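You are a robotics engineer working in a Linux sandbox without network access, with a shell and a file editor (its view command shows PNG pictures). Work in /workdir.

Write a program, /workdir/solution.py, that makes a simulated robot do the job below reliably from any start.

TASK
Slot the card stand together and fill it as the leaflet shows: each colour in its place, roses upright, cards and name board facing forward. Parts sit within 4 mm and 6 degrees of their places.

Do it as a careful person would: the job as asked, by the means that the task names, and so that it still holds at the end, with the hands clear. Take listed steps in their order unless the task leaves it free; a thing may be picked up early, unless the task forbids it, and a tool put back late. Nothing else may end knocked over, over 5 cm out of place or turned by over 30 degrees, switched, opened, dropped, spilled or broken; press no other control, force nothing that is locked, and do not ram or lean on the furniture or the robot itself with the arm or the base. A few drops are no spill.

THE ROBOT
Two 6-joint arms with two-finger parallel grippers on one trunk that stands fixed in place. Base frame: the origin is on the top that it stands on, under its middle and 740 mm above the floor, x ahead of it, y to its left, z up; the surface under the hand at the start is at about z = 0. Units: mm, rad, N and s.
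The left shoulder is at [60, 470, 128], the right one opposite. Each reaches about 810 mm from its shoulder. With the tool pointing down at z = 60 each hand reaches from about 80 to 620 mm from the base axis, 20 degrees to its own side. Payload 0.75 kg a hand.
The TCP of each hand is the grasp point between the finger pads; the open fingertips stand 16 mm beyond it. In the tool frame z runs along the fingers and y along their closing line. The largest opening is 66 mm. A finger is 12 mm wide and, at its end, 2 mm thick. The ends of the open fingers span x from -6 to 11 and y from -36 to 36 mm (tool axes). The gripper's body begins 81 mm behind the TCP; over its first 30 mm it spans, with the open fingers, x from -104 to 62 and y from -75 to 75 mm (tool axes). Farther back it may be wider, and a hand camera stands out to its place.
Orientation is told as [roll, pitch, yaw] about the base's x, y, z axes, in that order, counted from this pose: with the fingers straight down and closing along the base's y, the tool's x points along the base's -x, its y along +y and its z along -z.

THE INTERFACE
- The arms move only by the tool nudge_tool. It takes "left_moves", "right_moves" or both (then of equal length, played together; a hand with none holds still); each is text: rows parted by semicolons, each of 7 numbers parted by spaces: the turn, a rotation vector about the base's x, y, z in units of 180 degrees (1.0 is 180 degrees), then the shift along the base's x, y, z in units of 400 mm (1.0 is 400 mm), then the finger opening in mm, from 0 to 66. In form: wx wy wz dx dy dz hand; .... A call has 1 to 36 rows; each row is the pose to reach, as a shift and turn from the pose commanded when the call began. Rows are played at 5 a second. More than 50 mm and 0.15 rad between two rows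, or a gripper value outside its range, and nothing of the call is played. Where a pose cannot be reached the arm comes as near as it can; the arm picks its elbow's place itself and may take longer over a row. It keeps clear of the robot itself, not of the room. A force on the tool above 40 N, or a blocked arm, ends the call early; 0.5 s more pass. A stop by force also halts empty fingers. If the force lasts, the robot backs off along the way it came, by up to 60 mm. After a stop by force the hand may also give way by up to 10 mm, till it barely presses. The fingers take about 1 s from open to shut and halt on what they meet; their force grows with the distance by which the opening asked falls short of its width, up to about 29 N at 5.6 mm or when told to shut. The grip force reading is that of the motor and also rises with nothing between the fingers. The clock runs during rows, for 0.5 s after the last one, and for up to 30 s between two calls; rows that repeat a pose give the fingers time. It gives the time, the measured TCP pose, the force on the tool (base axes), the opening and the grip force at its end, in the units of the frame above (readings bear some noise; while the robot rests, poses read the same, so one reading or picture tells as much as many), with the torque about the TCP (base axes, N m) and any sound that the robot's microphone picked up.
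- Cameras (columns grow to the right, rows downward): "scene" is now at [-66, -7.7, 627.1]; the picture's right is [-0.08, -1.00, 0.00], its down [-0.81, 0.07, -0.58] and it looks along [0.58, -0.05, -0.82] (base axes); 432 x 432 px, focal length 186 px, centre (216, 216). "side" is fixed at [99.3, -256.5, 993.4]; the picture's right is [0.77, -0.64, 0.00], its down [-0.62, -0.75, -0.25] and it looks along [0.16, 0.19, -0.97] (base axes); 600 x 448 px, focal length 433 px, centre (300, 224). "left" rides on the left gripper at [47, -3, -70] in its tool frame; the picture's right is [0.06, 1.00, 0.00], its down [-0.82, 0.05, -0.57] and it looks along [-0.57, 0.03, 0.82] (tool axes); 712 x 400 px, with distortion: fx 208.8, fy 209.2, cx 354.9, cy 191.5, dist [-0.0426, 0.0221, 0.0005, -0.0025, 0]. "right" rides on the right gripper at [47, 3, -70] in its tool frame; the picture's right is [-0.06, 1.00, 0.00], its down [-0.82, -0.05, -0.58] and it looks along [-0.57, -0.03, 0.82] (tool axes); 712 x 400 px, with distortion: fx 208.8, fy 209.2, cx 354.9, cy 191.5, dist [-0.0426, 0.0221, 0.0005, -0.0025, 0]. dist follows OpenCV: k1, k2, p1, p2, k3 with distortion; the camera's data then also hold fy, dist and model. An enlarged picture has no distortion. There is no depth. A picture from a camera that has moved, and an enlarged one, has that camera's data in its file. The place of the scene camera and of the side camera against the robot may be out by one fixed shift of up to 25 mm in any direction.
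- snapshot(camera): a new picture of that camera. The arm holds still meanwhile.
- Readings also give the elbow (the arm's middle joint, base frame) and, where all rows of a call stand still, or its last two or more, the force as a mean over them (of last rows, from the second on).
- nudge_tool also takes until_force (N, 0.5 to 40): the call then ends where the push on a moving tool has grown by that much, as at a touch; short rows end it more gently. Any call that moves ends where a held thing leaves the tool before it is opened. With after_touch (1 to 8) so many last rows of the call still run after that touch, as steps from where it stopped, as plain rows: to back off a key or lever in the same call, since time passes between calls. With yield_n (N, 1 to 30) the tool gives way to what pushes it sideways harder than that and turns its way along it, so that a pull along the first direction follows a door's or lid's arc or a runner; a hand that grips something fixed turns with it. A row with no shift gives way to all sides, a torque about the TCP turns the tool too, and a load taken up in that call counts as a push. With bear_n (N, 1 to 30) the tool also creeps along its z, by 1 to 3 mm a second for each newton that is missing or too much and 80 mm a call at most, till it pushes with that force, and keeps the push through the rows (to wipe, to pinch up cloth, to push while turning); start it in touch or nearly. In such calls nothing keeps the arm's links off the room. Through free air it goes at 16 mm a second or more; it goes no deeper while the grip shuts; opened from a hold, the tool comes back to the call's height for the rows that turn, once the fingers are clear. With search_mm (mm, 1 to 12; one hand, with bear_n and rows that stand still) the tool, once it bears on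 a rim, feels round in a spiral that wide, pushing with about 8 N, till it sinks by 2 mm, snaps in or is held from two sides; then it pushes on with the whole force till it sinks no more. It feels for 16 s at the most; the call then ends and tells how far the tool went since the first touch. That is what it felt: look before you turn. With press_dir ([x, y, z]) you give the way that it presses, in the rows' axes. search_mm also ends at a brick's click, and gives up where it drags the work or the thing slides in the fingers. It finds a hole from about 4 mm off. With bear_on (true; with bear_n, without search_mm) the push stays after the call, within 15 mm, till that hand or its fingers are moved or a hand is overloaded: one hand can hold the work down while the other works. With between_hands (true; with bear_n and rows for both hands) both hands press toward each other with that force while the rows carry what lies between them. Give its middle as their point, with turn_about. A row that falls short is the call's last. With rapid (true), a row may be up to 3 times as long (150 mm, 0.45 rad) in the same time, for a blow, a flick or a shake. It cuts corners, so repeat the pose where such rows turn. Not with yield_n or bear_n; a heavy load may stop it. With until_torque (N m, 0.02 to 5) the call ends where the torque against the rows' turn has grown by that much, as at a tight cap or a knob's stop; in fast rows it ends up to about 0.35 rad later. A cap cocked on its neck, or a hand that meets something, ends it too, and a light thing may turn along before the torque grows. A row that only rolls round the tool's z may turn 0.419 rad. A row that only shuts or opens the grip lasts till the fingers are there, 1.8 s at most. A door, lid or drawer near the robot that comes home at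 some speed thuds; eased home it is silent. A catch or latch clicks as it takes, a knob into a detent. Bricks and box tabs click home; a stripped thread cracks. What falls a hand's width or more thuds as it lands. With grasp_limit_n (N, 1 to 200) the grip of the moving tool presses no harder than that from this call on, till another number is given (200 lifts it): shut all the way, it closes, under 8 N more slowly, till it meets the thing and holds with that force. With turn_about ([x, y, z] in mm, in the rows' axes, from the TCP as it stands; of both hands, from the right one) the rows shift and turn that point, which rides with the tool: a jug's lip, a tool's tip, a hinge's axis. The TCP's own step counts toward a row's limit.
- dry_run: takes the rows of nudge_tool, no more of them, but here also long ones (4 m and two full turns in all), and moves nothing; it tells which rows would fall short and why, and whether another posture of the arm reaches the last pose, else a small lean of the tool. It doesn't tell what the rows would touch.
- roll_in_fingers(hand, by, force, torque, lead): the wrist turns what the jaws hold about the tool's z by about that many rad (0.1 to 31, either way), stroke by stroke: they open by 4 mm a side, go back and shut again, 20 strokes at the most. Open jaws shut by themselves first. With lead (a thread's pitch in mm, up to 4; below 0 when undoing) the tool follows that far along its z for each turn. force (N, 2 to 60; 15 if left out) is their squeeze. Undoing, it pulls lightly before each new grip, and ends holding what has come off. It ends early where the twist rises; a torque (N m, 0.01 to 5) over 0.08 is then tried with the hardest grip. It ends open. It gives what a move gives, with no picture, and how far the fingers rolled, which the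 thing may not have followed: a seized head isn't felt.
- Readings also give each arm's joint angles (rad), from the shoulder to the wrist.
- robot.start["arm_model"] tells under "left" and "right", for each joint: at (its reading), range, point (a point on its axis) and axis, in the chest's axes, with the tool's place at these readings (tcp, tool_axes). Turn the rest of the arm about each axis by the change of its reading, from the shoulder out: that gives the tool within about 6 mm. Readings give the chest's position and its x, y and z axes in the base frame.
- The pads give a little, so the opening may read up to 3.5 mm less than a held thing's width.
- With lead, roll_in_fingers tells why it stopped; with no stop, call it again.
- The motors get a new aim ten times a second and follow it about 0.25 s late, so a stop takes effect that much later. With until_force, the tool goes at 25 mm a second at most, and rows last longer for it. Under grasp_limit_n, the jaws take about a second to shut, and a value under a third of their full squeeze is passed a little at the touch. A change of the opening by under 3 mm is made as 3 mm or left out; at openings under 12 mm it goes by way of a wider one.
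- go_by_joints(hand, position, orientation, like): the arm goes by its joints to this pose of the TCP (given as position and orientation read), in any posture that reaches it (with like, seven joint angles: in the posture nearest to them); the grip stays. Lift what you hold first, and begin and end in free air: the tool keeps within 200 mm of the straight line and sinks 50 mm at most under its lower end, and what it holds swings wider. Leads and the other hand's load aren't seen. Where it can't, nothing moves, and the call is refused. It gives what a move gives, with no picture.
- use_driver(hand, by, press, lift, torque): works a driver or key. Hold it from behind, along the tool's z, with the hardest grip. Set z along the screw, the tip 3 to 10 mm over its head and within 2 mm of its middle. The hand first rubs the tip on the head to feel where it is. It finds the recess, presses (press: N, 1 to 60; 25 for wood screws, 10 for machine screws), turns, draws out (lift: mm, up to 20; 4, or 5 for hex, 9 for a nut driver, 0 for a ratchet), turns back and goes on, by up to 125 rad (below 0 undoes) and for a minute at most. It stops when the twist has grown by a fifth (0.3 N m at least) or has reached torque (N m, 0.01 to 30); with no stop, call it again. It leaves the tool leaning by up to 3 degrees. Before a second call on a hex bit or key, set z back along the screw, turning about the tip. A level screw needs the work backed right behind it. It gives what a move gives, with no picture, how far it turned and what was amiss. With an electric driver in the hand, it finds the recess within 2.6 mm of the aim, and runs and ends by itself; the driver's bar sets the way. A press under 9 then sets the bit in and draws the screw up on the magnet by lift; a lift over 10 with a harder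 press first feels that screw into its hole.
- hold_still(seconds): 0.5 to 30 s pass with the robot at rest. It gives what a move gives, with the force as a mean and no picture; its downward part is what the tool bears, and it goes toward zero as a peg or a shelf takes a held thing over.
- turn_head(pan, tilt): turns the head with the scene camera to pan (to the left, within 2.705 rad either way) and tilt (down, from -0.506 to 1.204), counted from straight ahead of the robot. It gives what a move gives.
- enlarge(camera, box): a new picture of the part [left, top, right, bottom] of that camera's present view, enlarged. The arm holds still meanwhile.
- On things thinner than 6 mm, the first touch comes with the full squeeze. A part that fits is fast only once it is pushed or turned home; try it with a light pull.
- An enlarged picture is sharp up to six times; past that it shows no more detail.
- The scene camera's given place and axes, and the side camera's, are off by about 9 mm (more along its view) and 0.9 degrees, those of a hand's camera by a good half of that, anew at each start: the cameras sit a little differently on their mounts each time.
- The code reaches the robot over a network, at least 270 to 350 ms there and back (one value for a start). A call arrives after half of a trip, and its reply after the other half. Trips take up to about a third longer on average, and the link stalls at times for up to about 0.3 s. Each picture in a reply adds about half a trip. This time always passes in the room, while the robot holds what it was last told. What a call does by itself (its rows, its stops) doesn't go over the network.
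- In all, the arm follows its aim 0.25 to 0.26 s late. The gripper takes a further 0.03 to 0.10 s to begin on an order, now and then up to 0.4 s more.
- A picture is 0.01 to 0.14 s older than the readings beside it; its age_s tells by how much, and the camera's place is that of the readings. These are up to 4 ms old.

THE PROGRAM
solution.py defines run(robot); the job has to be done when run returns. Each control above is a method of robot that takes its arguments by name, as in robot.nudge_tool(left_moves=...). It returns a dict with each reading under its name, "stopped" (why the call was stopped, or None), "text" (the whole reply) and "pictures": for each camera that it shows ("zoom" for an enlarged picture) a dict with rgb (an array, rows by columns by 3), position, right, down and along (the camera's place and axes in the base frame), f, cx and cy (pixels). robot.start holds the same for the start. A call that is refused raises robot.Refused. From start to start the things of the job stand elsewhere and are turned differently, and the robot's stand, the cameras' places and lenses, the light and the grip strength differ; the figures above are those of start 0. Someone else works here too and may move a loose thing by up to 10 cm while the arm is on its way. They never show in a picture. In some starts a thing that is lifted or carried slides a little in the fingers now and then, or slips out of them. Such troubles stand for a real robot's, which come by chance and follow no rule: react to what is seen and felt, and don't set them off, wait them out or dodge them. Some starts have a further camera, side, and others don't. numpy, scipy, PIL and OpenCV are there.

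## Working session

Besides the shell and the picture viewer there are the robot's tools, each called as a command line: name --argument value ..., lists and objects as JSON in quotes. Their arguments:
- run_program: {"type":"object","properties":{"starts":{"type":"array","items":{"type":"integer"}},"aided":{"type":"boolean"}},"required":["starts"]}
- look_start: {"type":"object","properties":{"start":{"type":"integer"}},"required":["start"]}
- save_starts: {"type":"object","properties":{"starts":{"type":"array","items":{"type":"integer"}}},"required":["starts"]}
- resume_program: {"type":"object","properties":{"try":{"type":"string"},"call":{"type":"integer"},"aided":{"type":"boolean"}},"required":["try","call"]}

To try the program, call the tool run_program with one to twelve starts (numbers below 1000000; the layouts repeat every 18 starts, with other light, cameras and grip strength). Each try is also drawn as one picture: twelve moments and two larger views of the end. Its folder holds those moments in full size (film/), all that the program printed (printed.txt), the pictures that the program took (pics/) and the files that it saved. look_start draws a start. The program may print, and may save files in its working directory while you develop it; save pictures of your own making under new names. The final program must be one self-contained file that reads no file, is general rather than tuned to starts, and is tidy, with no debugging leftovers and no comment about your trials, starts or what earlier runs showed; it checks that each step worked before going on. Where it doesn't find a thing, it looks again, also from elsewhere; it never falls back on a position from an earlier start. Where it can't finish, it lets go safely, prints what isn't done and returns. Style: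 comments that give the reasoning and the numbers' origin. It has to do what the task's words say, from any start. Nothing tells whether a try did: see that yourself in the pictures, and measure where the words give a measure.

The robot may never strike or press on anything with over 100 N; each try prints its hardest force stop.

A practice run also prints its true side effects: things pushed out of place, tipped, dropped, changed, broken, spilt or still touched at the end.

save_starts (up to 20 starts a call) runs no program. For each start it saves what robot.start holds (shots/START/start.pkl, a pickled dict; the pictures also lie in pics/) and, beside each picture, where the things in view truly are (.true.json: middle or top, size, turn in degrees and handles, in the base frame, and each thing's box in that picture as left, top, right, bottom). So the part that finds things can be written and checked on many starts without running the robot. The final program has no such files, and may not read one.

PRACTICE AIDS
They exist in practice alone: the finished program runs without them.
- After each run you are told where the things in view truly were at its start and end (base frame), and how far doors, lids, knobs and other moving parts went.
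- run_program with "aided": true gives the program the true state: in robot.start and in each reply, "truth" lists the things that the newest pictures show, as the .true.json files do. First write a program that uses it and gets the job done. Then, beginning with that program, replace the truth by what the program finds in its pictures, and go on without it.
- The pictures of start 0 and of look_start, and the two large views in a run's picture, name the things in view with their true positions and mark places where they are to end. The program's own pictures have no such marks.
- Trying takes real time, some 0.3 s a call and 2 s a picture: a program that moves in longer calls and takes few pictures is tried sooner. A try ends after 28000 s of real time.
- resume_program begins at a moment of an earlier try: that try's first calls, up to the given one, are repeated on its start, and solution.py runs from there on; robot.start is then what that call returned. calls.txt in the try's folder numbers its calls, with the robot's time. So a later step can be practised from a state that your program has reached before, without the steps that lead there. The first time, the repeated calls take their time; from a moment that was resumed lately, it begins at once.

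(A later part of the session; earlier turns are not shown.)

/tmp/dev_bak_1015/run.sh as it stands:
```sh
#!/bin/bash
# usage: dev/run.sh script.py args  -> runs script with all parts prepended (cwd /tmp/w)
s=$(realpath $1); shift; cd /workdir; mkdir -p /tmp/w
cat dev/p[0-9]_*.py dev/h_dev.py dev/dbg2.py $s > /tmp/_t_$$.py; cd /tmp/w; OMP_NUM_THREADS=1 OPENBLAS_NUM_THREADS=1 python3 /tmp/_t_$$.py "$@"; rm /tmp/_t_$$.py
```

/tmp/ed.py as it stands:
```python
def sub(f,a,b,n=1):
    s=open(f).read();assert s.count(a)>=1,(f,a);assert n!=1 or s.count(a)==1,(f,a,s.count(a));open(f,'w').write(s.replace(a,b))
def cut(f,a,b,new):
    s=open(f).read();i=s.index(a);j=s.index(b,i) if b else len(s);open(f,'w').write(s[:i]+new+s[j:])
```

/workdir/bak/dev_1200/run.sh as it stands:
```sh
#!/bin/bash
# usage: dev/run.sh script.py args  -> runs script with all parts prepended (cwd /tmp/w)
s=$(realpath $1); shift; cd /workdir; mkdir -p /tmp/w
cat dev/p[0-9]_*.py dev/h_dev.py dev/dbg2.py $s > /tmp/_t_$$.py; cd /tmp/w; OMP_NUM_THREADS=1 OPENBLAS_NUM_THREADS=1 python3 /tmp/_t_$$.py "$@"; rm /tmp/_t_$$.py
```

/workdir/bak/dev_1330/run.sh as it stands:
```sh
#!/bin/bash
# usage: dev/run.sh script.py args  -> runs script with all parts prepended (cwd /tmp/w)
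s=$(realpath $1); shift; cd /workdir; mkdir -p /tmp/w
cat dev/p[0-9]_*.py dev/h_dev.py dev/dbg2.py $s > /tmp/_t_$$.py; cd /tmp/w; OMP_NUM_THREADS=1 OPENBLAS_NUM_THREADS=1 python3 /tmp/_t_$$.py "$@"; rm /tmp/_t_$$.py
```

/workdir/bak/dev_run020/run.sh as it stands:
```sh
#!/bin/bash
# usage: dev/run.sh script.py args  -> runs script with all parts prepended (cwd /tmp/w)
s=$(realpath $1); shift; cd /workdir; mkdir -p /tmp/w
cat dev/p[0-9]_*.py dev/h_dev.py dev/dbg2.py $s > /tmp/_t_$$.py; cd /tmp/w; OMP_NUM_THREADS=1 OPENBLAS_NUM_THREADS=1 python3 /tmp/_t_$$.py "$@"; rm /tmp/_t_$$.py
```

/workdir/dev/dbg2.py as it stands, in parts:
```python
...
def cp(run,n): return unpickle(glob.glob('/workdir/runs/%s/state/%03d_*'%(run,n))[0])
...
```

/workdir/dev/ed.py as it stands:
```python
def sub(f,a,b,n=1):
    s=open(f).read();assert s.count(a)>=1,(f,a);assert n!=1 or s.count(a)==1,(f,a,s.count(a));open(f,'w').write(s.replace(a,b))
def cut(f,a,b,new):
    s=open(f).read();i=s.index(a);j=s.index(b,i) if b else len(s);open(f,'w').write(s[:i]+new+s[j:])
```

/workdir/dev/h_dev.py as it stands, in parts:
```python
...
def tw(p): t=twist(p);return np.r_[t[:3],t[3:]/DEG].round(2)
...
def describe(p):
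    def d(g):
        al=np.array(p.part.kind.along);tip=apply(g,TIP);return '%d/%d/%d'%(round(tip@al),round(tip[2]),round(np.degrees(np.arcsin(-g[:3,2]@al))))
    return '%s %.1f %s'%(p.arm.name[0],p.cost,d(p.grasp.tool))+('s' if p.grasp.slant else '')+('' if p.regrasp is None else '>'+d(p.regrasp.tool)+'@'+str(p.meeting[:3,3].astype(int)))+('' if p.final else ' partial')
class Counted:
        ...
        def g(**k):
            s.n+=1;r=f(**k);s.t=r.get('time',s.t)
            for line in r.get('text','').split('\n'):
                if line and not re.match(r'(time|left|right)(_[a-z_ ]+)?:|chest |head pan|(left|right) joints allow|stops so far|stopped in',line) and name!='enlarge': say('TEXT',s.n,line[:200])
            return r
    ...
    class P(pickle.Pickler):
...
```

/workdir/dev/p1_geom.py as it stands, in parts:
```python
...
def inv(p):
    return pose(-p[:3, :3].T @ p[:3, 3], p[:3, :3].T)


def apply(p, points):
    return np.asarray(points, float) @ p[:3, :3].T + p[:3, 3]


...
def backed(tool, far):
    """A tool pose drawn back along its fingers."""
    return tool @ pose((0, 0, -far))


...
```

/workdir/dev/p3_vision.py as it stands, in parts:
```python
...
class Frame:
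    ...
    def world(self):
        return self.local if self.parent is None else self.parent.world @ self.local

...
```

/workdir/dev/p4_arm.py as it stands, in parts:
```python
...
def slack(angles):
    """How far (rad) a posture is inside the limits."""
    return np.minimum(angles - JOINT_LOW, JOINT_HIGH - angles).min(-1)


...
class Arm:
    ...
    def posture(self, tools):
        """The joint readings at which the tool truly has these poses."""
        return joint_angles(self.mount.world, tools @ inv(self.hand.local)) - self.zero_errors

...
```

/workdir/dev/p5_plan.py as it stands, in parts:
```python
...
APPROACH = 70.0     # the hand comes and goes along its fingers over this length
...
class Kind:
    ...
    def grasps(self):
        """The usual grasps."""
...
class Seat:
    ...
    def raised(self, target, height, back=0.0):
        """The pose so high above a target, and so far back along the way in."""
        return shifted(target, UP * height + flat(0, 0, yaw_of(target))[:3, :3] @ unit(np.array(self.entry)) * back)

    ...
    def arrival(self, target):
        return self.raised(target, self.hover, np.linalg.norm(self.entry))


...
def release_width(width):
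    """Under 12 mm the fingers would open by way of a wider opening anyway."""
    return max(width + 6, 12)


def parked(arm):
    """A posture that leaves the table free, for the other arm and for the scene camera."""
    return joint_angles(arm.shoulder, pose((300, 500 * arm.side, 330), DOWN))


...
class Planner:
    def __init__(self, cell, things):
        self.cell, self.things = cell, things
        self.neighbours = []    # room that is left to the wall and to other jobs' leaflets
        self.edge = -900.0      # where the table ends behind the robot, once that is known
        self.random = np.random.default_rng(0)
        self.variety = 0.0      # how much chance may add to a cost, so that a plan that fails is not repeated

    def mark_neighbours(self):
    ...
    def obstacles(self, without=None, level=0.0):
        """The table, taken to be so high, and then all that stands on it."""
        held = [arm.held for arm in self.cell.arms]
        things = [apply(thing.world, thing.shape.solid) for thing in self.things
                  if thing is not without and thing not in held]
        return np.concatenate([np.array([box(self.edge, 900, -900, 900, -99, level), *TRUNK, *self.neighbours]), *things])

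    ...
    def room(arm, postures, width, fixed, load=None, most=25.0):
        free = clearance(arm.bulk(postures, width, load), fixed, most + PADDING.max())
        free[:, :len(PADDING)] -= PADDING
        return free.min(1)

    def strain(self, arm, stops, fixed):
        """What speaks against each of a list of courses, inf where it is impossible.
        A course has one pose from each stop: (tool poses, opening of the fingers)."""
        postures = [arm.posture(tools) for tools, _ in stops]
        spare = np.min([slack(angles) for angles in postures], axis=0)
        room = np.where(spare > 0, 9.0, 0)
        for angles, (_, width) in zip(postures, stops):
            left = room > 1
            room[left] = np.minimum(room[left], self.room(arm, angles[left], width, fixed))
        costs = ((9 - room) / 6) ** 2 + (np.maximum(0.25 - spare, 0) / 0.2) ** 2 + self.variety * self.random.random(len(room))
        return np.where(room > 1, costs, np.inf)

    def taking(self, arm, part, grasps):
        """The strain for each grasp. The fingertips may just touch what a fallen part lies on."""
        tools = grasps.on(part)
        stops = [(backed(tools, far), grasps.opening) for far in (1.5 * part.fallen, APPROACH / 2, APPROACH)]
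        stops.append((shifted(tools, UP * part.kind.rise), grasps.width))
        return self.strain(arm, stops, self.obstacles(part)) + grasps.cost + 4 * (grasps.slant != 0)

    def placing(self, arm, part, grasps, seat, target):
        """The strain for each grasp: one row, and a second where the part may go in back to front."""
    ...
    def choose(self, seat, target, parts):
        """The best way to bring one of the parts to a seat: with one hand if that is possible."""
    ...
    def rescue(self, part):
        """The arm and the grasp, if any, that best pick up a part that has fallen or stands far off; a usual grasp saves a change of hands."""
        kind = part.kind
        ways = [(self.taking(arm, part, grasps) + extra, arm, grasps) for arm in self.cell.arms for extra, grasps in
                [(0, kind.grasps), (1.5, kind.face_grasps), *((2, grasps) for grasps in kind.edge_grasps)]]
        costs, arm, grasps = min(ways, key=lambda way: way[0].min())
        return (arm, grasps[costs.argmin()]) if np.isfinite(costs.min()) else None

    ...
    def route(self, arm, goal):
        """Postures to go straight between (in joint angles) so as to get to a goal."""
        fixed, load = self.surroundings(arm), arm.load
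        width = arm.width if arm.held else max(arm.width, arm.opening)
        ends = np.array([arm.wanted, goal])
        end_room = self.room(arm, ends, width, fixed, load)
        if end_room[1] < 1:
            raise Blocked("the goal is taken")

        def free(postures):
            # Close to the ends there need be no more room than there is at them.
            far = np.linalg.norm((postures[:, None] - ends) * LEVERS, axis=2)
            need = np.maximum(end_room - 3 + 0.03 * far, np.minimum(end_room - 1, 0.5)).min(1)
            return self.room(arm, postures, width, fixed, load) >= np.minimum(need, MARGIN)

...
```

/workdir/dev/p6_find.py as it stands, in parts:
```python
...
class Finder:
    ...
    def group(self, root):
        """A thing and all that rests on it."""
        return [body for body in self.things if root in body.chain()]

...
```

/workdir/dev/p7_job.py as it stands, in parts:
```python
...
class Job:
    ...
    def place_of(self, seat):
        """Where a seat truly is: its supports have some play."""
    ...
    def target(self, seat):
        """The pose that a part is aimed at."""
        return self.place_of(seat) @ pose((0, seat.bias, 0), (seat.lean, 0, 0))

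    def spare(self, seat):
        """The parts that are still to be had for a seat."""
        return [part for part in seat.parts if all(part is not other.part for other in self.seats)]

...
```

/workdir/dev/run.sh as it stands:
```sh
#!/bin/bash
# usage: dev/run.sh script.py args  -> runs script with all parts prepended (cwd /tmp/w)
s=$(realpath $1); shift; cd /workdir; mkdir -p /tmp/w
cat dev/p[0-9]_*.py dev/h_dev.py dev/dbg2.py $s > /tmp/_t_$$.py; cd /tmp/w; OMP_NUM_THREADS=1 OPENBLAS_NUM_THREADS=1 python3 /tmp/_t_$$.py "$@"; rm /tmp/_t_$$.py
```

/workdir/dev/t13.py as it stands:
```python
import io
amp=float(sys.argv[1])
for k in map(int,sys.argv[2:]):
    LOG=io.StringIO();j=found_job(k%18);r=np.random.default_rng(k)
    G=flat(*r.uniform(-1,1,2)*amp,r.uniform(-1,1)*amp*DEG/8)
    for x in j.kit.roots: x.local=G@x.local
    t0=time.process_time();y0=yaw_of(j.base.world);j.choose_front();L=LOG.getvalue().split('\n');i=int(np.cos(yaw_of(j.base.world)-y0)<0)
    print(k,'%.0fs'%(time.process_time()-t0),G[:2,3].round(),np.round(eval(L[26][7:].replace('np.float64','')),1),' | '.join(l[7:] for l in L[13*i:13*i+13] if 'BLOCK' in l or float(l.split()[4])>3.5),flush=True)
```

```bash
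cd /workdir; grep PLACED runs/037_start107/log.txt | cut -c1-100; cat > /tmp/t.py <<'E'
j=cp('037_start107',275);P=j.planner;P.variety=0
seat=[s for s in j.seats if s.part is None][0]
for s in j.seats:
    if s.part: print(s.name,tw(inv(s.local)@s.part.local))
part=j.spare(seat)[0];K=part.kind;target=j.target(seat)
print(tw(inv(j.base.world@seat.local)@j.place_of(seat)))
for arm in j.arms:
    print(arm.name,'take',P.taking(arm,part,K.grasps).min(),'place',P.placing(arm,part,K.grasps,seat,target).min(1))
arm=j.cell.right;g=K.grasps[K.grasps.cost<0.01]
tools = seat.raised(target, seat.early) @ g.tool
stops = [(tools, g.width), (seat.arrival(target) @ g.tool, g.width)]+[(backed(tools, far), release_width(g.width)) for far in (20, APPROACH)]
for t,w in stops:
    q=arm.posture(t)
    print(slack(q),P.room(arm,q,w,P.obstacles(part)),[(x.name,P.room(arm,q,w,apply(x.world,x.shape.solid)).round(1)) for x in j.kit.group(j.base)])
E
dev/run.sh /tmp/t.py
```

```text
PLACED left panel attempts 1 [ 0.01  0.38  0.51 -0.02 -0.22 -0.14] (np.float64(0.7653753638516329), 
PLACED right panel attempts 3 [-0.05 -0.04  0.18 -0.14  0.21  0.03] (np.float64(0.6908363112551593),
PLACED back rail attempts 1 [-0.1   0.17  0.36  0.52  0.1   0.25] (np.float64(0.911280990286496), np
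PLACED front ledge attempts 1 [ 0.25 -0.18 -0.11  0.44 -0.01  0.07] (np.float64(0.8344731509625125),
PLACED middle ledge attempts 1 [-0.09  0.19  0.03  0.48 -0.02 -0.06] (np.float64(0.9473346950218271)
left panel [ 0.3  -0.41  0.4  -0.06 -0.52  0.04]
right panel [ 0.78 -0.19  0.41 -0.18 -0.77 -0.21]
back rail [0.22 0.03 0.43 0.68 0.05 0.25]
front ledge [ 0.13 -0.08 -0.15  0.42  0.03  0.04]
middle ledge [-0.09  0.19  0.03  0.48 -0.02 -0.06]
[-0.28 -0.14  0.   -0.    0.    0.16]
left take inf place [inf inf]
right take 0.0058748361907545186 place [inf inf]
[0.62 0.62] [0.86 0.86] [('base', array([25., 25.])), ('panel', array([25., 25.])), ('panel', array([25., 25.])), ('back rail', array([0.9, 0.9])), ('ledge', array([25., 25.])), ('ledge', array([24.2, 24.2]))]
[0.39 0.39] [25. 25.] [('base', array([25., 25.])), ('panel', array([25., 25.])), ('panel', array([25., 25.])), ('back rail', array([25., 25.])), ('ledge', array([25., 25.])), ('ledge', array([25., 25.]))]
[0.56 0.55] [6.65 6.65] [('base', array([25., 25.])), ('panel', array([25., 25.])), ('panel', array([25., 25.])), ('back rail', array([6.6, 6.6])), ('ledge', array([25., 25.])), ('ledge', array([25., 25.]))]
[0.37 0.37] [25. 25.] [('base', array([25., 25.])), ('panel', array([25., 25.])), ('panel', array([25., 25.])), ('back rail', array([25., 25.])), ('ledge', array([25., 25.])), ('ledge', array([25., 25.]))]
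```

```bash
cd /workdir; grep -E '=====|SETBACK|CHECKP' runs/037_start116/log.txt | sed -n '17,28p' | cut -c1-140; echo; grep -E 'CAUGHT|PLACED|=====' runs/037_start105/log.txt | cut -c1-90 | head -30
```

```text
CHECKPOINT 323 6 t 600.3 wall 986
===== name board r 1.1 0/24/0 75.943464812
CHECKPOINT 369 7 t 689.0 wall 1110
===== purple card r 4.2 34/81/50 79.772625824
SETBACK Blocked('the goal is taken')
CHECKPOINT 386 7 t 723.4 wall 1147
===== purple card r 3.0 32/80/50>0/77/0@[359 -67 180] partial 88.217542229
===== purple card l 3.3 -1/76/1>34/77/0@[180 -89 228] 88.938236877
CHECKPOINT 472 8 t 886.5 wall 1357
===== red card l 4.3 34/77/30>-34/77/-10@[ 350 -110   65] 97.594502722
CHECKPOINT 533 9 t 1009.4 wall 1531
===== blue card l 0.3 17/77/10 102.07146129

===== left panel l 1.3 20/62/-30 31.249860339
 CAUGHT left panel 13
 CAUGHT left panel 13
PLACED left panel attempts 3 [ 0.29 -0.19  0.29 -0.08 -0.6  -0.33] (np.float64(0.837409517
===== right panel l 0.6 20/62/-10 36.703976046
PLACED right panel attempts 1 [-0.03 -0.05  0.36 -0.03  0.07  0.04] (np.float64(0.64242060
===== back rail r 0.0 0/26/0 41.085617942
PLACED back rail attempts 1 [-0.38  0.04  0.08  0.18 -0.06 -0.04] (np.float64(0.9386084583
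===== front ledge r 0.1 0/21/10 45.496088497
PLACED front ledge attempts 1 [ 0.17 -0.01 -0.16  0.2  -0.03  0.11] (np.float64(0.85470085
===== middle ledge r 0.1 0/21/10 49.571086085
PLACED middle ledge attempts 1 [ 0.35  0.22 -0.03  0.42 -0.06  0.02] (np.float64(0.9612403
===== back ledge r 1.6 0/21/0 52.654452577
===== back ledge r 1.6 0/21/0 62.029444789
 CAUGHT back ledge 8.6
 CAUGHT back ledge 8.6
 CAUGHT back ledge 8.6
 CAUGHT back ledge 8.6
 CAUGHT back ledge 8.6
PLACED back ledge attempts 6 [-0.15  0.13  0.1   0.31  0.02  0.01] (np.float64(0.929857674
===== name board r 1.3 0/24/0 71.470540257
 CAUGHT name board 6
PLACED name board attempts 2 [0.01 0.08 0.21 0.38 0.03 0.1 ] (np.float64(0.941798941798941
===== purple card r 1.3 34/77/40 76.771905989
PLACED purple card attempts 1 [ 1.01  0.91  0.28  3.84 -0.11 -0.19] (np.float64(0.96460176
===== red card l 4.2 34/77/30>-17/77/-20@[420   0  65] 82.013252147
PLACED red card attempts 1 [ 0.1   0.54  0.56  4.12 -0.05 -0.16] (np.float64(0.92290748898
===== blue card r 0.8 0/77/20 86.692008517
PLACED blue card attempts 1 [0.82 0.46 0.33 4.   0.19 0.06] (np.float64(0.8895166352793471
===== green card r 0.5 17/77/10 89.699338064
```

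```bash
cd /workdir; sed -n '/===== back ledge r 1.6 0\/21\/0 62/,/PLACED back ledge/p' runs/037_start105/log.txt | grep -E 'misses|start|push|CAUGHT' | cut -c1-215 | sed 's/in hand.*F /F /'; for f in runs/03[37]_*/log.txt runs/026_*/log.txt; do grep PLACED $f; done | awk '{k=$2" "$3; n[k]++; a[k]+=$5; if($5>m[k])m[k]=$5} END{for(k in n) print k,n[k],a[k]/n[k],m[k]}'
```

```text
  misses [ -1.49 -13.48  64.16  -1.49 -13.56  64.09] tilt [ 0.15  0.02 -0.03] F [-1.2 -3.  -1.7] 25.7
  misses [ 0.39 -3.17 30.77  0.39 -3.68 31.13] tilt [-0.33 -0.17 -0.19] F [0.7 1.  1.7] 25.7
  start [-0.51 -0.14 19.6  -0.51  0.06 19.78]
  misses [-0.11 -1.61 14.29 -0.11 -1.39 14.94] tilt [-0.27 -0.25  0.12] F [0.4 1.  1.7] 25.7
  push [-0.61 -0.61  9.29 -0.61 -0.71  9.26]
  misses [-0.   -2.59  9.36 -0.   -2.54  9.26] tilt [-0.93  0.04  0.01] F [ 1.2  1.2 15.1] 25.7
 CAUGHT back ledge 8.6
  misses [-0.11 -2.88 31.88 -0.12 -2.44 32.44] tilt [-0.13 -0.21  0.2 ] F [-0.4  0.3 -4.2] 25.7
  start [-0.61  1.21 21.21 -0.61  0.79 21.55]
  misses [ 0.04  0.3  13.4   0.04 -0.01 14.14] tilt [-0.11 -0.32 -0.09] F [-0.6  0.   2. ] 25.7
  misses [ 0.55  0.75  2.12  0.38 -0.04  9.02] tilt [ 0.13 -2.84  0.02] F [ 0.7 -2.6  4.7] 25.7
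 CAUGHT back ledge 8.6
  misses [-0.49 -2.22 32.16 -0.49 -1.79 32.51] tilt [ 0.06 -0.12  0.19] F [-2.9 -5.1 -2.9] 25.7
  start [-1.18  0.01 20.91 -1.19  0.66 20.89]
  misses [-0.3  -1.17 13.54 -0.3  -0.97 14.04] tilt [ 0.03 -0.19  0.11] F [-0.2  0.6  2.2] 25.7
  push [-1.   -0.9   9.2  -1.   -0.92  8.91]
  misses [-0.22 -3.12  9.35 -0.22 -3.07  9.32] tilt [-0.76  0.02  0.02] F [-0.3  0.2 16.1] 25.7
 CAUGHT back ledge 8.6
  misses [ 1.26 -3.1  31.03  1.25 -2.83 32.37] tilt [ 0.02 -0.53  0.18] F [ 0.1  0.2 -4.5] 25.7
  start [-0.91  0.96 21.69 -0.91  1.29 21.43]
  misses [-0.32 -0.39 13.27 -0.32 -0.16 13.66] tilt [-0.33 -0.15  0.11] F [0.7 1.  1.6] 25.7
  misses [0.15 0.51 4.83 0.1  0.35 8.51] tilt [ 0.1  -1.5   0.12] F [ 0.4 -2.3  4.6] 25.7
 CAUGHT back ledge 8.6
  misses [-1.14 -2.98 30.81 -1.14 -2.57 31.25] tilt [ 0.11 -0.16  0.19] F [-2.6 -5.5 -2.8] 25.7
  start [-1.08  0.69 21.87 -1.08  1.   21.97]
  misses [-0.14 -0.14 12.65 -0.14  0.   13.19] tilt [-0.26 -0.21  0.08] F [1.  1.2 1.4] 25.7
  misses [0.28 0.46 3.55 0.18 0.09 8.73] tilt [-0.09 -2.12  0.1 ] F [ 0.9 -1.4  4.6] 25.7
 CAUGHT back ledge 8.6
  misses [ 1.31 -3.46 31.6   1.3  -3.22 32.74] tilt [-0.03 -0.45  0.16] F [-2.2 -6.3 -2.6] 25.7
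  start [-1.24  0.52 21.17 -1.24  0.72 21.19]
  misses [-0.47  0.08 13.45 -0.47 -0.31 14.28] tilt [-0.09 -0.36 -0.12] F [0.7 0.5 3.6] 25.7
  misses [-0.46  0.23  6.34 -0.46  0.72  6.39] tilt [0.2  0.01 0.2 ] F [ 0.8  0.2 11.9] 25.7
back rail 34 1.11765 3
blue card 30 1.16667 3
pink card 30 1.06667 2
left panel 35 1.4 5
back ledge 31 1.32258 6
middle ledge 33 1 1
green card 29 1 1
front ledge 33 1.18182 4
yellow card 30 1.06667 2
purple card 31 1.16129 2
red card 30 1 1
name board 31 1.16129 3
right panel 34 1.29412 3
```

```bash
cd /workdir/dev; cat > e1.py <<'E'
from ed import *
f='p5_plan.py'
sub(f,"""        room = np.where(spare > 0, 9.0, 0)
        for angles, (_, width) in zip(postures, stops):
            left = room > 1
""","""        room = np.where(spare > 0, 9.0, -np.inf)
        for angles, (_, width) in zip(postures, stops):
            left = room > -self.variety
""")
sub(f,"""        costs = ((9 - room) / 6) ** 2 + (np.maximum(0.25 - spare, 0) / 0.2) ** 2 + self.variety * self.random.random(len(room))
        return np.where(room > 1, costs, np.inf)
""","""        # The pictures tell places to within about 1 mm, so less room than that is a last resort.
        costs = ((9 - room) / 6) ** 2 + 8 * np.maximum(1 - room, 0) + (np.maximum(0.25 - spare, 0) / 0.2) ** 2
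        return np.where(room > -self.variety, costs + self.variety * self.random.random(len(room)), np.inf)
""")
sub(f,"""        self.variety = 0.0      # how much chance may add to a cost, so that a plan that fails is not repeated
""","""        # Grows with setbacks, so that a plan that fails is not repeated: so much is added to costs
        # by chance, and so many mm of room may be wanting.
        self.variety = 0.0
""")
sub(f,"if end_room[1] < 1:","if end_room[1] < -3:")
sub(f,'''"""The arm and the grasp, if any, that best pick up a part that has fallen or stands far off; a usual grasp saves a change of hands."""''',
'''"""The arm and the grasp, if any, that best pick up a part that has fallen or stands far off.
        A usual grasp saves a change of hands."""''')
E
python3 e1.py; cd ..; cat > /tmp/t.py <<'E'
j=cp('037_start107',275);P=j.planner;P.variety=0
seat=[s for s in j.seats if s.part is None][0]
print(describe(j.choose(seat)))
j=cp('033_start98',385);j.planner.variety=0;print(j.planner.route(j.cell.right,parked(j.cell.right)))
E
dev/run.sh /tmp/t.py; (for g in "0 1 2 3 4 5 6 7 8" "9 10 11 12 13 14 15 16 17"; do dev/run.sh dev/t13.py 0 $g & done; wait) 2>&1 | cut -c1-260 | sort -n
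```

```text
r 3.0 0/21/0
[[ 1.72  0.13  1.62 -0.88  1.6   1.75]
 [-0.12 -0.33  1.57  0.    1.91 -0.12]]
0 14s [ 0. -0.] [14.1 15.9] left panel l 7.9 -35/22/-10s
1 19s [0. 0.] [40.  10.1] 
2 21s [-0. -0.] [25.2  7. ] 
3 12s [-0. -0.] [12.8  5.1] 
4 12s [0. 0.] [13.2  1.9] 
5 12s [0. 0.] [28.4 15.5] right panel l 9.6 20/62/-30s>52/85/20@[ 280 -110   51]
6 11s [ 0. -0.] [5.1 8. ] 
7 13s [0. 0.] [24.3 11.2] back ledge r 8.7 -45/21/-40>20/21/0@[210   0  95]
8 18s [-0.  0.] [14.7 12.9] purple card r 5.6 17/81/50 | red card l 4.3 -34/77/-30>34/77/10@[350   0  65]
9 12s [ 0. -0.] [ 5.  15.1] 
10 15s [ 0. -0.] [ 7.9 20.3] 
11 17s [-0. -0.] [16.   4.7] 
12 12s [-0.  0.] [5.2 5.7] 
13 13s [0. 0.] [5.1 6.1] 
14 16s [ 0. -0.] [14.1 22.8] back rail r 4.5 20/26/20>-20/26/-30@[ 280 -110   90] | back ledge l 8.2 45/21/0s
15 12s [0. 0.] [ 9.9 14.7] red card l 3.8 -34/77/40
16 17s [ 0. -0.] [16.3  9. ] red card l 4.8 34/77/30>-34/77/-10@[420 125  67]
17 13s [ 0. -0.] [5.6 6.5] 
```

```bash
cd /workdir; cat dev/p1_geom.py
```

```text
import contextlib
import functools
import itertools
from dataclasses import dataclass, replace

import cv2
import numpy as np
from scipy.optimize import linear_sum_assignment
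from scipy.sparse import csr_array
from scipy.sparse.csgraph import dijkstra
from scipy.spatial.transform import Rotation

cv2.setNumThreads(1)
DEG = np.pi / 180
UP = np.array([0.0, 0, 1])
HALF_TURN = np.diag([-1.0, -1, 1, 1])
ANY_TURNS = Rotation.random(500, random_state=0).as_matrix()


# ----------------------------------------------------------------------------
# Poses (4 x 4 matrices, mm)
# ----------------------------------------------------------------------------

def turn(vector):
    return cv2.Rodrigues(np.asarray(vector, float))[0]


def turn_vector(matrix):
    return Rotation.from_matrix(matrix[:3, :3]).as_rotvec()


def pose(place=(0, 0, 0), rotation=(0, 0, 0)):
    """The pose with this place and rotation (a matrix or a rotation vector)."""
    out = np.eye(4)
    out[:3, :3] = rotation if np.ndim(rotation) == 2 else turn(rotation)
    out[:3, 3] = place
    return out


def poses_about(pivot, rotations, places):
    """A stack of poses with these rotations that put a point of the posed thing at these places."""
    out = np.tile(np.eye(4), (len(rotations), 1, 1))
    out[:, :3, :3], out[:, :3, 3] = rotations, places - rotations @ pivot
    return out


def all_poses(pivot, rotations, places):
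    """The same, for every rotation at every place."""
    return poses_about(pivot, np.repeat(rotations, len(places), axis=0), np.tile(places, (len(rotations), 1)))


def flat(x, y, yaw, z=0.0):
    return pose((x, y, z), (0, 0, yaw))


def inv(p):
    return pose(-p[:3, :3].T @ p[:3, 3], p[:3, :3].T)


def apply(p, points):
    return np.asarray(points, float) @ p[:3, :3].T + p[:3, 3]


def carried(poses, pieces):
    """Pieces (m, 8, 3) at each of n poses: (n, m, 8, 3)."""
    return pieces @ np.swapaxes(poses[:, None, :3, :3], -1, -2) + poses[:, None, None, :3, 3]


def shifted(p, shift):
    return pose(shift) @ p


def backed(tool, far):
    """A tool pose drawn back along its fingers."""
    return tool @ pose((0, 0, -far))


def twist(p):
    return np.r_[p[:3, 3], turn_vector(p)]


def adjoint(p):
    """Carries a small shift and turn from a pose's own axes into those it is given in."""
    out = np.zeros((6, 6))
    x, y, z = p[:3, 3]
    out[:3, :3] = out[3:, 3:] = p[:3, :3]
    out[:3, 3:] = np.array([[0, -z, y], [z, 0, -x], [-y, x, 0]]) @ p[:3, :3]
    return out


def angle_between(a, b):
    return np.linalg.norm(turn_vector(inv(a) @ b))


def yaw_of(p):
    return np.arctan2(p[1, 0], p[0, 0])


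def unit(v):
    return v / np.maximum(np.linalg.norm(v, axis=-1, keepdims=True), 1e-9)


def between(a, b, share):
    """The pose that lies this share of the way from a to b."""
    step = turn_vector(b[:3, :3] @ a[:3, :3].T)
    return pose(a[:3, 3] + share * (b[:3, 3] - a[:3, 3]), turn(share * step) @ a[:3, :3])


# ----------------------------------------------------------------------------
# Shapes: unions of convex six-sided pieces
# ----------------------------------------------------------------------------

CORNER_BITS = np.array(list(itertools.product((0, 1), repeat=3)))
PIECE_EDGES = [(a, a | bit) for a in range(8) for bit in (1, 2, 4) if not a & bit]


def taper(low, high, z0, z1):
    """A piece with the section low = (x0, x1, y0, y1) at z0 and high at z1."""
    return np.array([[(low, high)[k][i], (low, high)[k][2 + j], (z0, z1)[k]]
                     for i, j, k in CORNER_BITS], float)


def box(x0, x1, y0, y1, z0, z1):
    return taper((x0, x1, y0, y1), (x0, x1, y0, y1), z0, z1)


def planes_of(piece):
    """Outward normals and offsets of the six sides."""
    planes = []
    for axis, end in itertools.product(range(3), (0, 1)):
        side = piece[CORNER_BITS[:, axis] == end]
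        normal = unit(np.cross(side[3] - side[0], side[2] - side[1]))
        normal *= np.sign(normal @ (side.mean(0) - piece.mean(0)))
        planes.append([*normal, normal @ side.mean(0)])
    return np.array(planes)


def carve(block, cuts):
    """The boxes that are left of a block when the cuts are taken out of it."""
    left = [tuple(block)]
    for cut in cuts:
        rests = []
        for rest in left:
            rest = list(rest)
            if any(cut[i] >= rest[i + 1] or cut[i + 1] <= rest[i] for i in (0, 2, 4)):
                rests.append(rest)
                continue
            for i in (4, 2, 0):
                if cut[i] > rest[i]:
                    rests.append(rest[:i + 1] + [cut[i]] + rest[i + 2:])
                    rest[i] = cut[i]
                if cut[i + 1] < rest[i + 1]:
                    rests.append(rest[:i] + [cut[i + 1]] + rest[i + 1:])
                    rest[i + 1] = cut[i + 1]
        left = rests
    return [box(*rest) for rest in left]


class Shape:
    """The edges are what pictures are fitted to, the solid what the arms keep clear of,
    and the plain pieces are where the shape's own colour shows."""

    def __init__(self, pieces, hollows=(), outline=True):
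        self.pieces = np.array(pieces)
        self.planes = np.array([planes_of(piece) for piece in pieces])
        self.low = self.pieces.min((0, 1))
        self.high = self.pieces.max((0, 1))
        self.middle = (self.low + self.high) / 2
        self.corners = box(*np.c_[self.low, self.high].ravel())
        self.hull = planes_of(self.corners)[None]
        self.hollows = np.reshape(hollows, (-1, 3, 2))
        self.solid = self.plain = self.pieces
        self.edges = self.find_edges() if outline else np.zeros((0, 2, 3))

    def distance(self, points):
        """How far points lie outside (never too much), below 0 inside."""
        heights = points @ self.planes[..., :3].reshape(-1, 3).T - self.planes[..., 3].ravel()
        return heights.reshape(len(points), -1, 6).max(2).min(1)

    def symmetries(self):
        """The turns about its middle that leave it about the same box to look at."""
        size, turns = self.high - self.low, Rotation.create_group("O").as_matrix().round()
        return poses_about(self.middle, turns[abs(abs(turns) @ size - size).max(1) < 5], self.middle)

    def find_edges(self):
        """The creases of the union: stretches of the pieces' edges round which
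        the solid fills neither half of a small ring nor all of it."""
        ring = (np.arange(16) + 0.5) * np.pi / 8
        lines = {}
        for piece in self.pieces:
            for a, b in piece[PIECE_EDGES]:
                along = unit(b - a)
                across = unit(np.cross(along, np.eye(3)[np.argmin(abs(along))]))
                circle = 0.1 * (np.outer(np.cos(ring), across) + np.outer(np.sin(ring), np.cross(along, across)))
                foot = a - (a @ along) * along
                marks = np.unique(np.clip(self.pieces.reshape(-1, 3) @ along, a @ along, b @ along).round(2))
                for start, end in zip(marks, marks[1:]):
                    filled = (self.distance(foot + (start + end) / 2 * along + circle) < 1e-6).sum()
                    if filled not in (8, 16):
                        lines.setdefault(tuple(np.r_[foot, along].round(3) + 0.0), []).append([start, end])
        edges = []
        for line, spans in lines.items():
            joined = []
            for start, end in sorted(spans):
                if joined and start <= joined[-1][1] + 0.01:
                    joined[-1][1] = max(end, joined[-1][1])
                else:
                    joined.append([start, end])
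            edges += [line[:3] + np.outer(span, line[3:]) for span in joined if span[1] - span[0] > 2]
        return np.array(edges)

    def cast(self, origin, rays):
        """Where rays from one origin first meet the shape: their length factors
        (inf for a miss) and the normals there."""
        reach = np.full(len(rays), np.inf)
        normals = np.zeros((len(rays), 3))
        within = ((origin >= self.low) & (origin <= self.high)).all()
        near = np.flatnonzero(np.isfinite(enter(self.hull, origin, rays)[0][:, 0]) | within)
        if len(near):
            lengths, sides = enter(self.planes, origin, rays[near])
            first = lengths.argmin(1)
            rows = np.arange(len(near))
            reach[near] = lengths[rows, first]
            normals[near] = self.planes[first, sides[rows, first], :3]
        return reach, normals


def enter(planes, origin, rays):
    """For each ray and convex piece: where it goes in, and through which side."""
    slopes = (rays @ planes[..., :3].reshape(-1, 3).T).reshape(len(rays), -1, 6)
    slopes[slopes == 0] = 1e-12
    crossings = (planes[..., 3] - planes[..., :3] @ origin) / slopes
    inward = np.where(slopes < 0, crossings, -np.inf)
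    first = inward.max(2)
    last = np.where(slopes > 0, crossings, np.inf).min(2)
    return np.where((first <= last) & (first > 0), first, np.inf), inward.argmax(2)


def slotted(width, depth, height, slots=(), notches=()):
    """A block on its bottom centre. Slots (x, y, length, width, depth) are cut
    from above, notches (x, width, depth) from below and right across."""
    cuts = [(x - a / 2, x + a / 2, y - b / 2, y + b / 2, height - d, height + 1) for x, y, a, b, d in slots]
    under = [(x - a / 2, x + a / 2, -depth, depth, -1, d) for x, a, d in notches]
    shape = Shape(carve((-width / 2, width / 2, -depth / 2, depth / 2, 0, height), cuts + under), cuts)
    shape.solid = shape.corners[None]
    return shape


def gaps(a, b):
    """How far apart convex pieces a[i] and b[i] are at the least, by the best separating axis."""
    edges = [piece[:, [4, 2, 1]] - piece[:, :1] for piece in (a, b)]
    fans = edges + [piece[:, [3, 5, 6]] - piece[:, 7:] for piece in (a, b)]
    axes = [np.cross(fan, np.roll(fan, 1, 1)) for fan in fans]
    axes.append(np.cross(edges[0][:, :, None], edges[1][:, None]).reshape(-1, 9, 3))
    axes = np.swapaxes(unit(np.concatenate(axes, 1) + 1e-6 * UP), 1, 2)
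    a, b = a @ axes, b @ axes
    return np.maximum(b.min(1) - a.max(1), a.min(1) - b.max(1)).max(1)


def clearance(moving, fixed, most=45.0):
    """For pieces (n, m, 8, 3), the gap to the nearest of the fixed pieces: (n, m)."""
    out = np.full(moving.shape[:2], most)
    low, high = moving.min(2)[:, :, None], moving.max(2)[:, :, None]
    for first in range(0, len(moving), 40):
        rows = slice(first, first + 40)
        apart = np.maximum(low[rows] - fixed.max(1), fixed.min(1) - high[rows]).max(-1)
        n, m, k = np.nonzero(apart < most)
        np.minimum.at(out[rows], (n, m), np.maximum(gaps(moving[rows][n, m], fixed[k]), apart[n, m, k]))
    return out
```

```bash
cd /workdir; cat dev/p3_vision.py
```

```text
# ----------------------------------------------------------------------------
# Vision: the known shapes are fitted to the edges in the pictures. Cameras, hands
# and parts are frames in one tree, with one joint covariance (a Kalman filter).
# ----------------------------------------------------------------------------

def spread(mm, degrees):
    """Standard deviations of a pose: one number or three for each half."""
    return np.r_[np.broadcast_to(mm, 3), np.broadcast_to(degrees, 3) * DEG]


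class Frame:
    def __init__(self, name, parent, local, shape=None, colour=BLACK):
        self.name, self.parent, self.local = name, parent, local
        self.shape, self.colour = shape, np.array(colour, float)
        self.fallen = False     # if so, it may be any way round
        self.free = []      # which of its three shifts and three turns are unknowns
        self.slot = None    # their rows of the covariance

    @property
    def world(self):
        return self.local if self.parent is None else self.parent.world @ self.local

    @property
    def corners(self):
        return apply(self.world, self.shape.corners)

    @property
    def middle(self):
        return apply(self.world, self.shape.middle)

    def chain(self):
        return [self] + ([] if self.parent is None else self.parent.chain())


class Lens:
    """A pinhole camera on a frame of the model."""

    def __init__(self, camera, size, focal, centre):
        self.camera, self.size, self.focal, self.centre = camera, size, focal, centre

    def project(self, points):
        """Pixels of points that are given in the camera's frame."""
        return points[..., :2] / np.maximum(points[..., 2:], 1e-3) * self.focal + self.centre

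    def pixels(self, points):
        return self.project(apply(inv(self.camera.world), points))

    def rays(self, pixels):
        return np.c_[(pixels - self.centre) / self.focal, np.ones(len(pixels))]

    def inside(self, pixels, margin=3):
        return ((pixels >= margin) & (pixels < self.size - 1 - margin)).all(-1)

    def window(self, points):
        """The corner and size of the part of the picture that shows these points."""
        pixels = np.clip(self.pixels(points), 0, self.size)
        # Enlarging gains nothing past six times.
        size = self.size * np.clip((np.ptp(pixels, axis=0) / self.size).max() * 1.05, 1 / 6, 1)
        return np.clip((pixels.min(0) + pixels.max(0) - size) / 2, 0, self.size - size), size

    def zoomed(self, points):
        corner, size = self.window(points)
        scale = self.size / size
        return Lens(self.camera, self.size, self.focal * scale, (self.centre - corner) * scale)


class View(Lens):
    """An enlarged picture; these have no distortion. The gain takes out its colour cast."""

    def __init__(self, picture, camera, gain=1):
        # Pixel centres are at whole numbers here, and half a pixel further in the camera's data.
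        super().__init__(camera, np.array(picture["rgb"].shape[1::-1]),
                         np.array([picture["f"], picture.get("fy", picture["f"])], float),
                         np.array([picture["cx"], picture["cy"]]) - 0.5)
        self.rgb = picture["rgb"]
        self.image = cv2.GaussianBlur((self.rgb * gain).astype(np.float32), (0, 0), 0.7)

    def colours(self, pixels):
        grid = pixels.reshape(len(pixels), -1, 2).astype(np.float32)
        out = cv2.remap(self.image, grid, None, cv2.INTER_LINEAR, borderMode=cv2.BORDER_REPLICATE)
        return out.reshape(pixels.shape[:-1] + (3,))

    def gain(self):
        """What would give the table its usual colour; it is the bluest thing in the workplace."""
        pixels = self.pixels(np.mgrid[0:600:12, -450:450:12, 0:1].reshape(3, -1).T)
        seen = self.colours(pixels[self.inside(pixels), None])[:, 0]
        seen = seen[seen[:, 2] > 0.6 * np.percentile(seen[:, 2], 80)]
        blueness = seen[:, 2] / (seen[:, 0] + 1)
        return TABLE / np.median(seen[blueness >= np.percentile(blueness, 30)], axis=0)


def tones(rgb):
    """Log colours with brightness played down, since shadows change it and leave the hue."""
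    logs = np.log(rgb + 12)
    return logs - 0.7 * logs.mean(-1, keepdims=True)


class Samples:
    """Points on visible edges, as arrays with one row for each."""

    def __init__(self, **arrays):
        self.__dict__.update(arrays)

    def __len__(self):
        return len(self.pixel)

    def __getitem__(self, rows):
        return Samples(**{key: value[rows] for key, value in self.__dict__.items()})


class Model:
    """All frames, how well each is known, and the fit to pictures."""

    def __init__(self):
        self.frames = []
        self.covariance = np.zeros((0, 0))
        self.random = np.random.default_rng(0)

    def add(self, frame, sigma=None, free=range(6)):
        self.frames.append(frame)
        if sigma is not None:
            count = len(self.covariance)
            frame.free, frame.slot = list(free), slice(count, count + len(free))
            self.covariance = np.pad(self.covariance, (0, len(free)))
            self.loosen(frame, sigma)
        return frame

    def loosen(self, frame, sigma, about=np.eye(4)):
        """Allow for a frame having moved, by shifts and turns of a pose that rides on it."""
        root = (adjoint(about) * sigma)[frame.free]
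        self.covariance[frame.slot, frame.slot] += root @ root.T

    def fade(self, frame, keep, sigma, rest=np.eye(4)):
        """Let a frame's offset from its place of rest partly die away, and a new one arise."""
        frame.local = between(rest, frame.local, keep)
        self.covariance[frame.slot] *= keep
        self.covariance[:, frame.slot] *= keep
        self.loosen(frame, sigma * np.sqrt(1 - keep ** 2))

    def reset(self, frame, parent, local, sigma, about=np.eye(4)):
        """Hang a frame anew, forgetting what was known of it."""
        frame.parent, frame.local = parent, local
        self.covariance[frame.slot] = 0
        self.covariance[:, frame.slot] = 0
        self.loosen(frame, sigma, about)

    def turn_round(self, frame, by=HALF_TURN):
        """Count another side of a thing that looks the same from both as its front."""
        frame.local = frame.local @ by
        change = adjoint(inv(by))
        self.covariance[frame.slot] = change @ self.covariance[frame.slot]
        self.covariance[:, frame.slot] = self.covariance[:, frame.slot] @ change.T

    def best_of(self, trials, enough=np.inf):
        """Run trials, each from the present state, until one scores enough, and keep the state
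        that the best one leaves. A trial is a function that gives its score."""
        before = self.state()
        best = -np.inf, before
        for trial in trials:
            self.restore(before)
            best = max(best, (trial(), self.state()), key=lambda result: result[0])
            if best[0] > enough:
                break
        self.restore(best[1])
        return best[0]

    def state(self):
        return [(frame, frame.parent, frame.local) for frame in self.frames], self.covariance.copy()

    def restore(self, state):
        for frame, parent, local in state[0]:
            frame.parent, frame.local = parent, local
        self.covariance = state[1].copy()

    def displace(self, state, change):
        for frame, _, local in state[0]:
            if frame.slot is not None:
                step = np.zeros(6)
                step[frame.free] = change[frame.slot]
                frame.local = local @ pose(step[:3], step[3:])

    def motion(self, frame, observer):
        """How the unknowns move a frame against an observer: 6 rows (shift of the
        observer's origin and turn, in its axes) by one column for each unknown."""
        out = np.zeros((6, len(self.covariance)))
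        to_observer = inv(observer.world)
        for sign, chain in ((1, frame.chain()), (-1, observer.chain())):
            for link in chain:
                if link.slot is not None:
                    seen = to_observer @ link.world
                    out[:, link.slot] += sign * adjoint(seen)[:, link.free]
        return out

    def doubt(self, frame, other):
        """Standard deviations of a frame's pose against another, in its own axes."""
        rows = self.motion(other, frame)
        return np.sqrt(np.diag(rows @ self.covariance @ rows.T))

    def trace(self, view, rays, shading=0.38):
        """Depth and expected colour along rays of a view. The light comes from above:
        upright faces are darker than tops by about this share."""
        camera = view.camera.world
        depth = np.full(len(rays), np.inf)
        colour = np.tile(TABLE, (len(rays), 1))
        for body in self.frames:
            if body.shape is None:
                continue
            placed = body.world
            local = inv(placed) @ camera
            directions = rays @ local[:3, :3].T
            reach, normals = body.shape.cast(local[:3, 3], directions)
            hit = np.flatnonzero(reach < depth)
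            if len(hit):
                depth[hit] = reach[hit]
                shade = 1 - shading * (1 - np.clip(normals[hit] @ placed[2, :3], -0.5, 1))
                points = local[:3, 3] + reach[hit, None] * directions[hit] + 0.05 * normals[hit]
                for hollow in body.shape.hollows:
                    within = ((points > hollow[:, 0]) & (points < hollow[:, 1])).all(1)
                    shade[within & (points[:, 2] < body.shape.high[2])] = 0.3
                colour[hit] = shade[:, None] * body.colour
        return depth, colour

    def samples(self, view, bodies, spacing=7.0, most=12):
        """Points on the edges of the bodies that this view should show."""
        to_camera = inv(view.camera.world)
        found = []
        for index, body in enumerate(bodies):
            edges = apply(to_camera @ body.world, body.shape.edges)
            # Spread the points evenly over the stretch of each edge that is in the picture.
            shares = np.linspace(0, 1, 33)
            dense = edges[:, :1] + shares[:, None] * (edges[:, 1:] - edges[:, :1])
            pixels = view.project(dense)
            shown = view.inside(pixels) & (dense[..., 2] > 15)
            first, last = shown.argmax(1), 32 - shown[:, ::-1].argmax(1)
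            rows = np.arange(len(edges))
            a, b = dense[rows, first], dense[rows, last]
            line = pixels[rows, last] - pixels[rows, first]
            length = np.linalg.norm(line, axis=1) * shown.any(1)
            counts = np.where(length < 5, 0, np.clip(length / spacing, 1, most)).astype(int)
            edge = np.repeat(rows, counts)
            share = (np.arange(len(edge)) - np.repeat(counts.cumsum() - counts, counts) + 0.5) / counts[edge]
            share = share * a[edge, 2] / (share * a[edge, 2] + (1 - share) * b[edge, 2])
            found.append((a[edge] + share[:, None] * (b - a)[edge], unit(line[edge]), np.full(len(edge), index),
                          np.clip(length[edge] / counts[edge] * 0.3, 1, 4), counts[edge]))
        point, along, owner, stretch, count = (np.concatenate(column) for column in zip(*found))
        normal = along[:, ::-1] * [-1, 1]
        out = Samples(point=point, pixel=view.project(point), normal=normal, owner=owner, stretch=stretch,
                      weight=np.minimum(1, np.sqrt(3 / count)))
        if not len(out):
            return out
        out = out[self.trace(view, view.rays(out.pixel))[0] > out.point[:, 2] - 0.7]
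        if not len(out):
            return out
        sides = self.trace(view, view.rays(np.r_[out.pixel + 1.5 * out.normal, out.pixel - 1.5 * out.normal]))
        ahead, behind = np.split(sides[1], 2)
        out.contrast = tones(ahead) - tones(behind)
        # Where both sides have the same colour there may be no edge to see.
        return out[np.linalg.norm(out.contrast, axis=1) > 0.06]

    def jacobian(self, view, bodies, samples):
        """Pixels by which each unknown moves each sample across its edge."""
        scaled = samples.normal * view.focal / samples.point[:, 2:]
        gradient = np.c_[scaled, -(scaled * samples.point[:, :2]).sum(1) / samples.point[:, 2]]
        lever = np.c_[gradient, np.cross(samples.point, gradient)]
        out = np.zeros((len(samples), len(self.covariance)))
        for index in np.unique(samples.owner):
            rows = samples.owner == index
            out[rows] = lever[rows] @ self.motion(bodies[index], view.camera)
        return out

    def foreseen(self, lens, bodies, noise):
        """The covariance that would be left if the bodies' edges were seen where they are
        expected, give or take so many pixels."""
        samples = self.samples(lens, bodies, spacing=14, most=6)
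        if not len(samples):
            return self.covariance
        plain = np.minimum(1, np.linalg.norm(samples.contrast, axis=1) / 0.4)
        rows = self.jacobian(lens, bodies, samples) * (plain * np.sqrt(samples.weight) / noise)[:, None]
        return np.linalg.solve(np.eye(len(rows.T)) + self.covariance @ rows.T @ rows, self.covariance)

    def fit(self, views, bodies, groups=None):
        """Fit to views taken with nothing moved in between. Groups of bodies are
        searched for in turn, each narrowing the search for the next; then all are
        polished together. Gives {body: (share of its samples that match, their number)}."""
        state = self.state()
        prior = self.covariance
        change = np.zeros(len(prior))
        evidence = {}

        def posterior(items):
            information = sum((item[0] for item in items), 0 * prior)
            covariance = np.linalg.solve(np.eye(len(prior)) + prior @ information, prior)
            covariance = (covariance + covariance.T) / 2
            return covariance @ sum((item[1] for item in items), 0 * change), covariance

        def solve():
            change[:], self.covariance = posterior(evidence.values())
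            self.displace(state, change)

        def gather(view, group, samples, rows, offset, weight):
            for index, body in enumerate(group):
                weighted = rows.T * (weight * (samples.owner == index))
                evidence[view, body] = weighted @ rows, weighted @ (offset + rows @ change)

        for view in views:
            for group in groups or [bodies]:
                for _ in range(3):
                    samples = self.samples(view, group)
                    if len(samples) < 6:
                        break
                    rows = self.jacobian(view, group, samples)
                    mean, known = posterior([item for (seen, body), item in evidence.items()
                                             if seen is not view or body not in group])
                    offset, weight = search(view, samples, rows, mean - change, known, self.random)
                    before = change.copy()
                    gather(view, group, samples, rows, offset, weight)
                    solve()
                    if np.percentile(abs(rows @ (change - before)), 90) < 4:
                        break
        for tolerance in (1.6, 1.0):
            quality = {body: np.zeros(2) for body in bodies}
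            for view in views:
                samples = self.samples(view, bodies)
                if not len(samples):
                    continue
                places, strengths = edge_candidates(view, samples, 5)
                offset, match = nearest(places, strengths, np.zeros(len(samples)), tolerance)
                gather(view, bodies, samples, self.jacobian(view, bodies, samples), offset,
                       match * samples.weight / EDGE_NOISE ** 2)
                for index, body in enumerate(bodies):
                    counts = samples.weight ** 2 * (samples.owner == index)     # long edges count for no more
                    quality[body] += counts @ (match > 0.2), counts.sum()
            solve()
        return {body: (hits / max(count, 1), count) for body, (hits, count) in quality.items()}


EDGE_NOISE = 0.8    # px; more than one sample scatters by, since neighbours err alike


def edge_candidates(view, samples, reach, keep=6):
    """Colour steps across each sample's edge, within reach pixels: where they are,
    and how well (0 to 1) each suits the step that is expected there."""
    steps = np.arange(-reach - 3, reach + 4)
    along = samples.normal[:, ::-1] * [1, -1] * samples.stretch[:, None]
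    pixels = samples.pixel[:, None] + steps[:, None] * samples.normal[:, None]
    profile = sum(view.colours(pixels + k * along[:, None]) for k in (-1, -0.5, 0, 0.5, 1)) / 5
    slope = np.linalg.norm(profile[:, 2:] - profile[:, :-2], axis=2)
    left, middle, right = slope[:, 1:-3], slope[:, 2:-2], slope[:, 3:-1]
    peak = (middle >= left) & (middle > right) & view.inside(pixels[:, 3:-3], 2)
    places = steps[3:-3] + 0.5 * (right - left) / np.maximum(2 * middle - left - right, 1e-6) * peak
    shades = tones(profile)
    step = shades[:, 5:-1] - shades[:, 1:-5]
    agreement = (unit(step) * unit(samples.contrast)[:, None]).sum(2)
    # Steps under about 6 grey levels are grain, of the wood or of the camera.
    strengths = peak * middle ** 2 / (middle ** 2 + 80) * np.clip(0.35 + 0.85 * agreement, 0.03, 1)
    best = np.argsort(-strengths, axis=1)[:, :keep]
    return np.take_along_axis(places, best, 1), np.take_along_axis(strengths, best, 1)


def nearest(places, strengths, expected, tolerance):
    """For each sample the candidate that best suits the expected place, and how well."""
    misses = (places - expected[..., None]) / np.expand_dims(tolerance, -1)
    matches = strengths / (1 + misses ** 2 / 2) ** 2
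    best = matches.argmax(-1)[..., None]
    return (np.take_along_axis(np.broadcast_to(places, matches.shape), best, -1)[..., 0],
            np.take_along_axis(matches, best, -1)[..., 0])


def search(view, samples, rows, mean, covariance, random, crowd=160):
    """Tell which picture edge belongs to which sample where the pose is too
    uncertain to take the nearest. Many guesses each tie a few random samples to
    edges; the guess that explains most of the other samples wins."""
    used = np.flatnonzero(abs(rows).max(0) > 0)
    sizes, axes = np.linalg.eigh(covariance[np.ix_(used, used)])
    full = rows[:, used] @ (axes * np.sqrt(np.maximum(sizes, 0)))
    sizes, axes = np.linalg.eigh(full.T @ full)
    count = int(np.clip((sizes > 0.1 * len(rows)).sum(), 1, 12))
    modes = full @ axes[:, -count:]
    centre = rows @ mean
    sigma = np.linalg.norm(full, axis=1)
    noise = np.sqrt(0.8 + np.maximum(sigma ** 2 - (modes ** 2).sum(1), 0))
    reach = int(np.clip(np.percentile(abs(centre) + 3 * sigma, 90), 5, 60))
    places, strengths = edge_candidates(view, samples, reach, keep=4 + reach // 6)
    places = places - centre[:, None]
    guesses = np.zeros((crowd, count))
    doubts = np.tile(np.eye(count), (crowd, 1, 1))
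    judges = random.permutation(len(rows))[:200]

    def scores(guesses, tolerance, rows):
        match = nearest(places[rows], strengths[rows], guesses @ modes[rows].T, tolerance * noise[rows])[1]
        return match @ samples.weight[rows] * len(modes) / len(match.T) - 0.7 * (guesses ** 2).sum(1)

    for stage in range(3 if reach > 8 else 1):
        for _ in range(count + 2):
            pick = random.choice(len(rows), crowd, p=samples.weight / samples.weight.sum())
            gain = np.einsum("hij,hj->hi", doubts, modes[pick])
            variance = (gain * modes[pick]).sum(1) + noise[pick] ** 2
            misses = places[pick] - (guesses * modes[pick]).sum(1)[:, None]
            odds = strengths[pick] ** 2 * np.exp(-misses ** 2 / (2 * variance[:, None]))
            choice = (np.c_[odds, np.full(crowd, 0.04)] / random.exponential(size=(crowd, odds.shape[1] + 1))).argmax(1)
            tied = choice < odds.shape[1]
            share = gain * (tied / variance)[:, None]
            guesses += share * misses[np.arange(crowd), choice * tied, None]
            doubts -= share[:, :, None] * gain[:, None]
        best = np.argsort(-scores(guesses, (2.5, 1.8, 1.4)[stage], judges))[:crowd // 4]
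        guesses, doubts = np.tile(guesses[best], (4, 1)), np.tile(doubts[best], (4, 1, 1))
    guesses = np.r_[guesses[:12], np.zeros((1, count))]
    for tolerance in (2.0, 1.5, 1.2):
        offset, match = nearest(places, strengths, guesses @ modes.T, tolerance * noise)
        weighted = modes.T * (match * samples.weight / noise ** 2)[:, None]
        guesses = np.linalg.solve(weighted @ modes + np.eye(count), weighted @ offset[..., None])[..., 0]
    winner = guesses[scores(guesses, 1.0, slice(None)).argmax()]
    offset, match = nearest(places, strengths, modes @ winner, 1.2 * noise)
    return offset + centre, match * samples.weight / (1.5 * noise) ** 2
```

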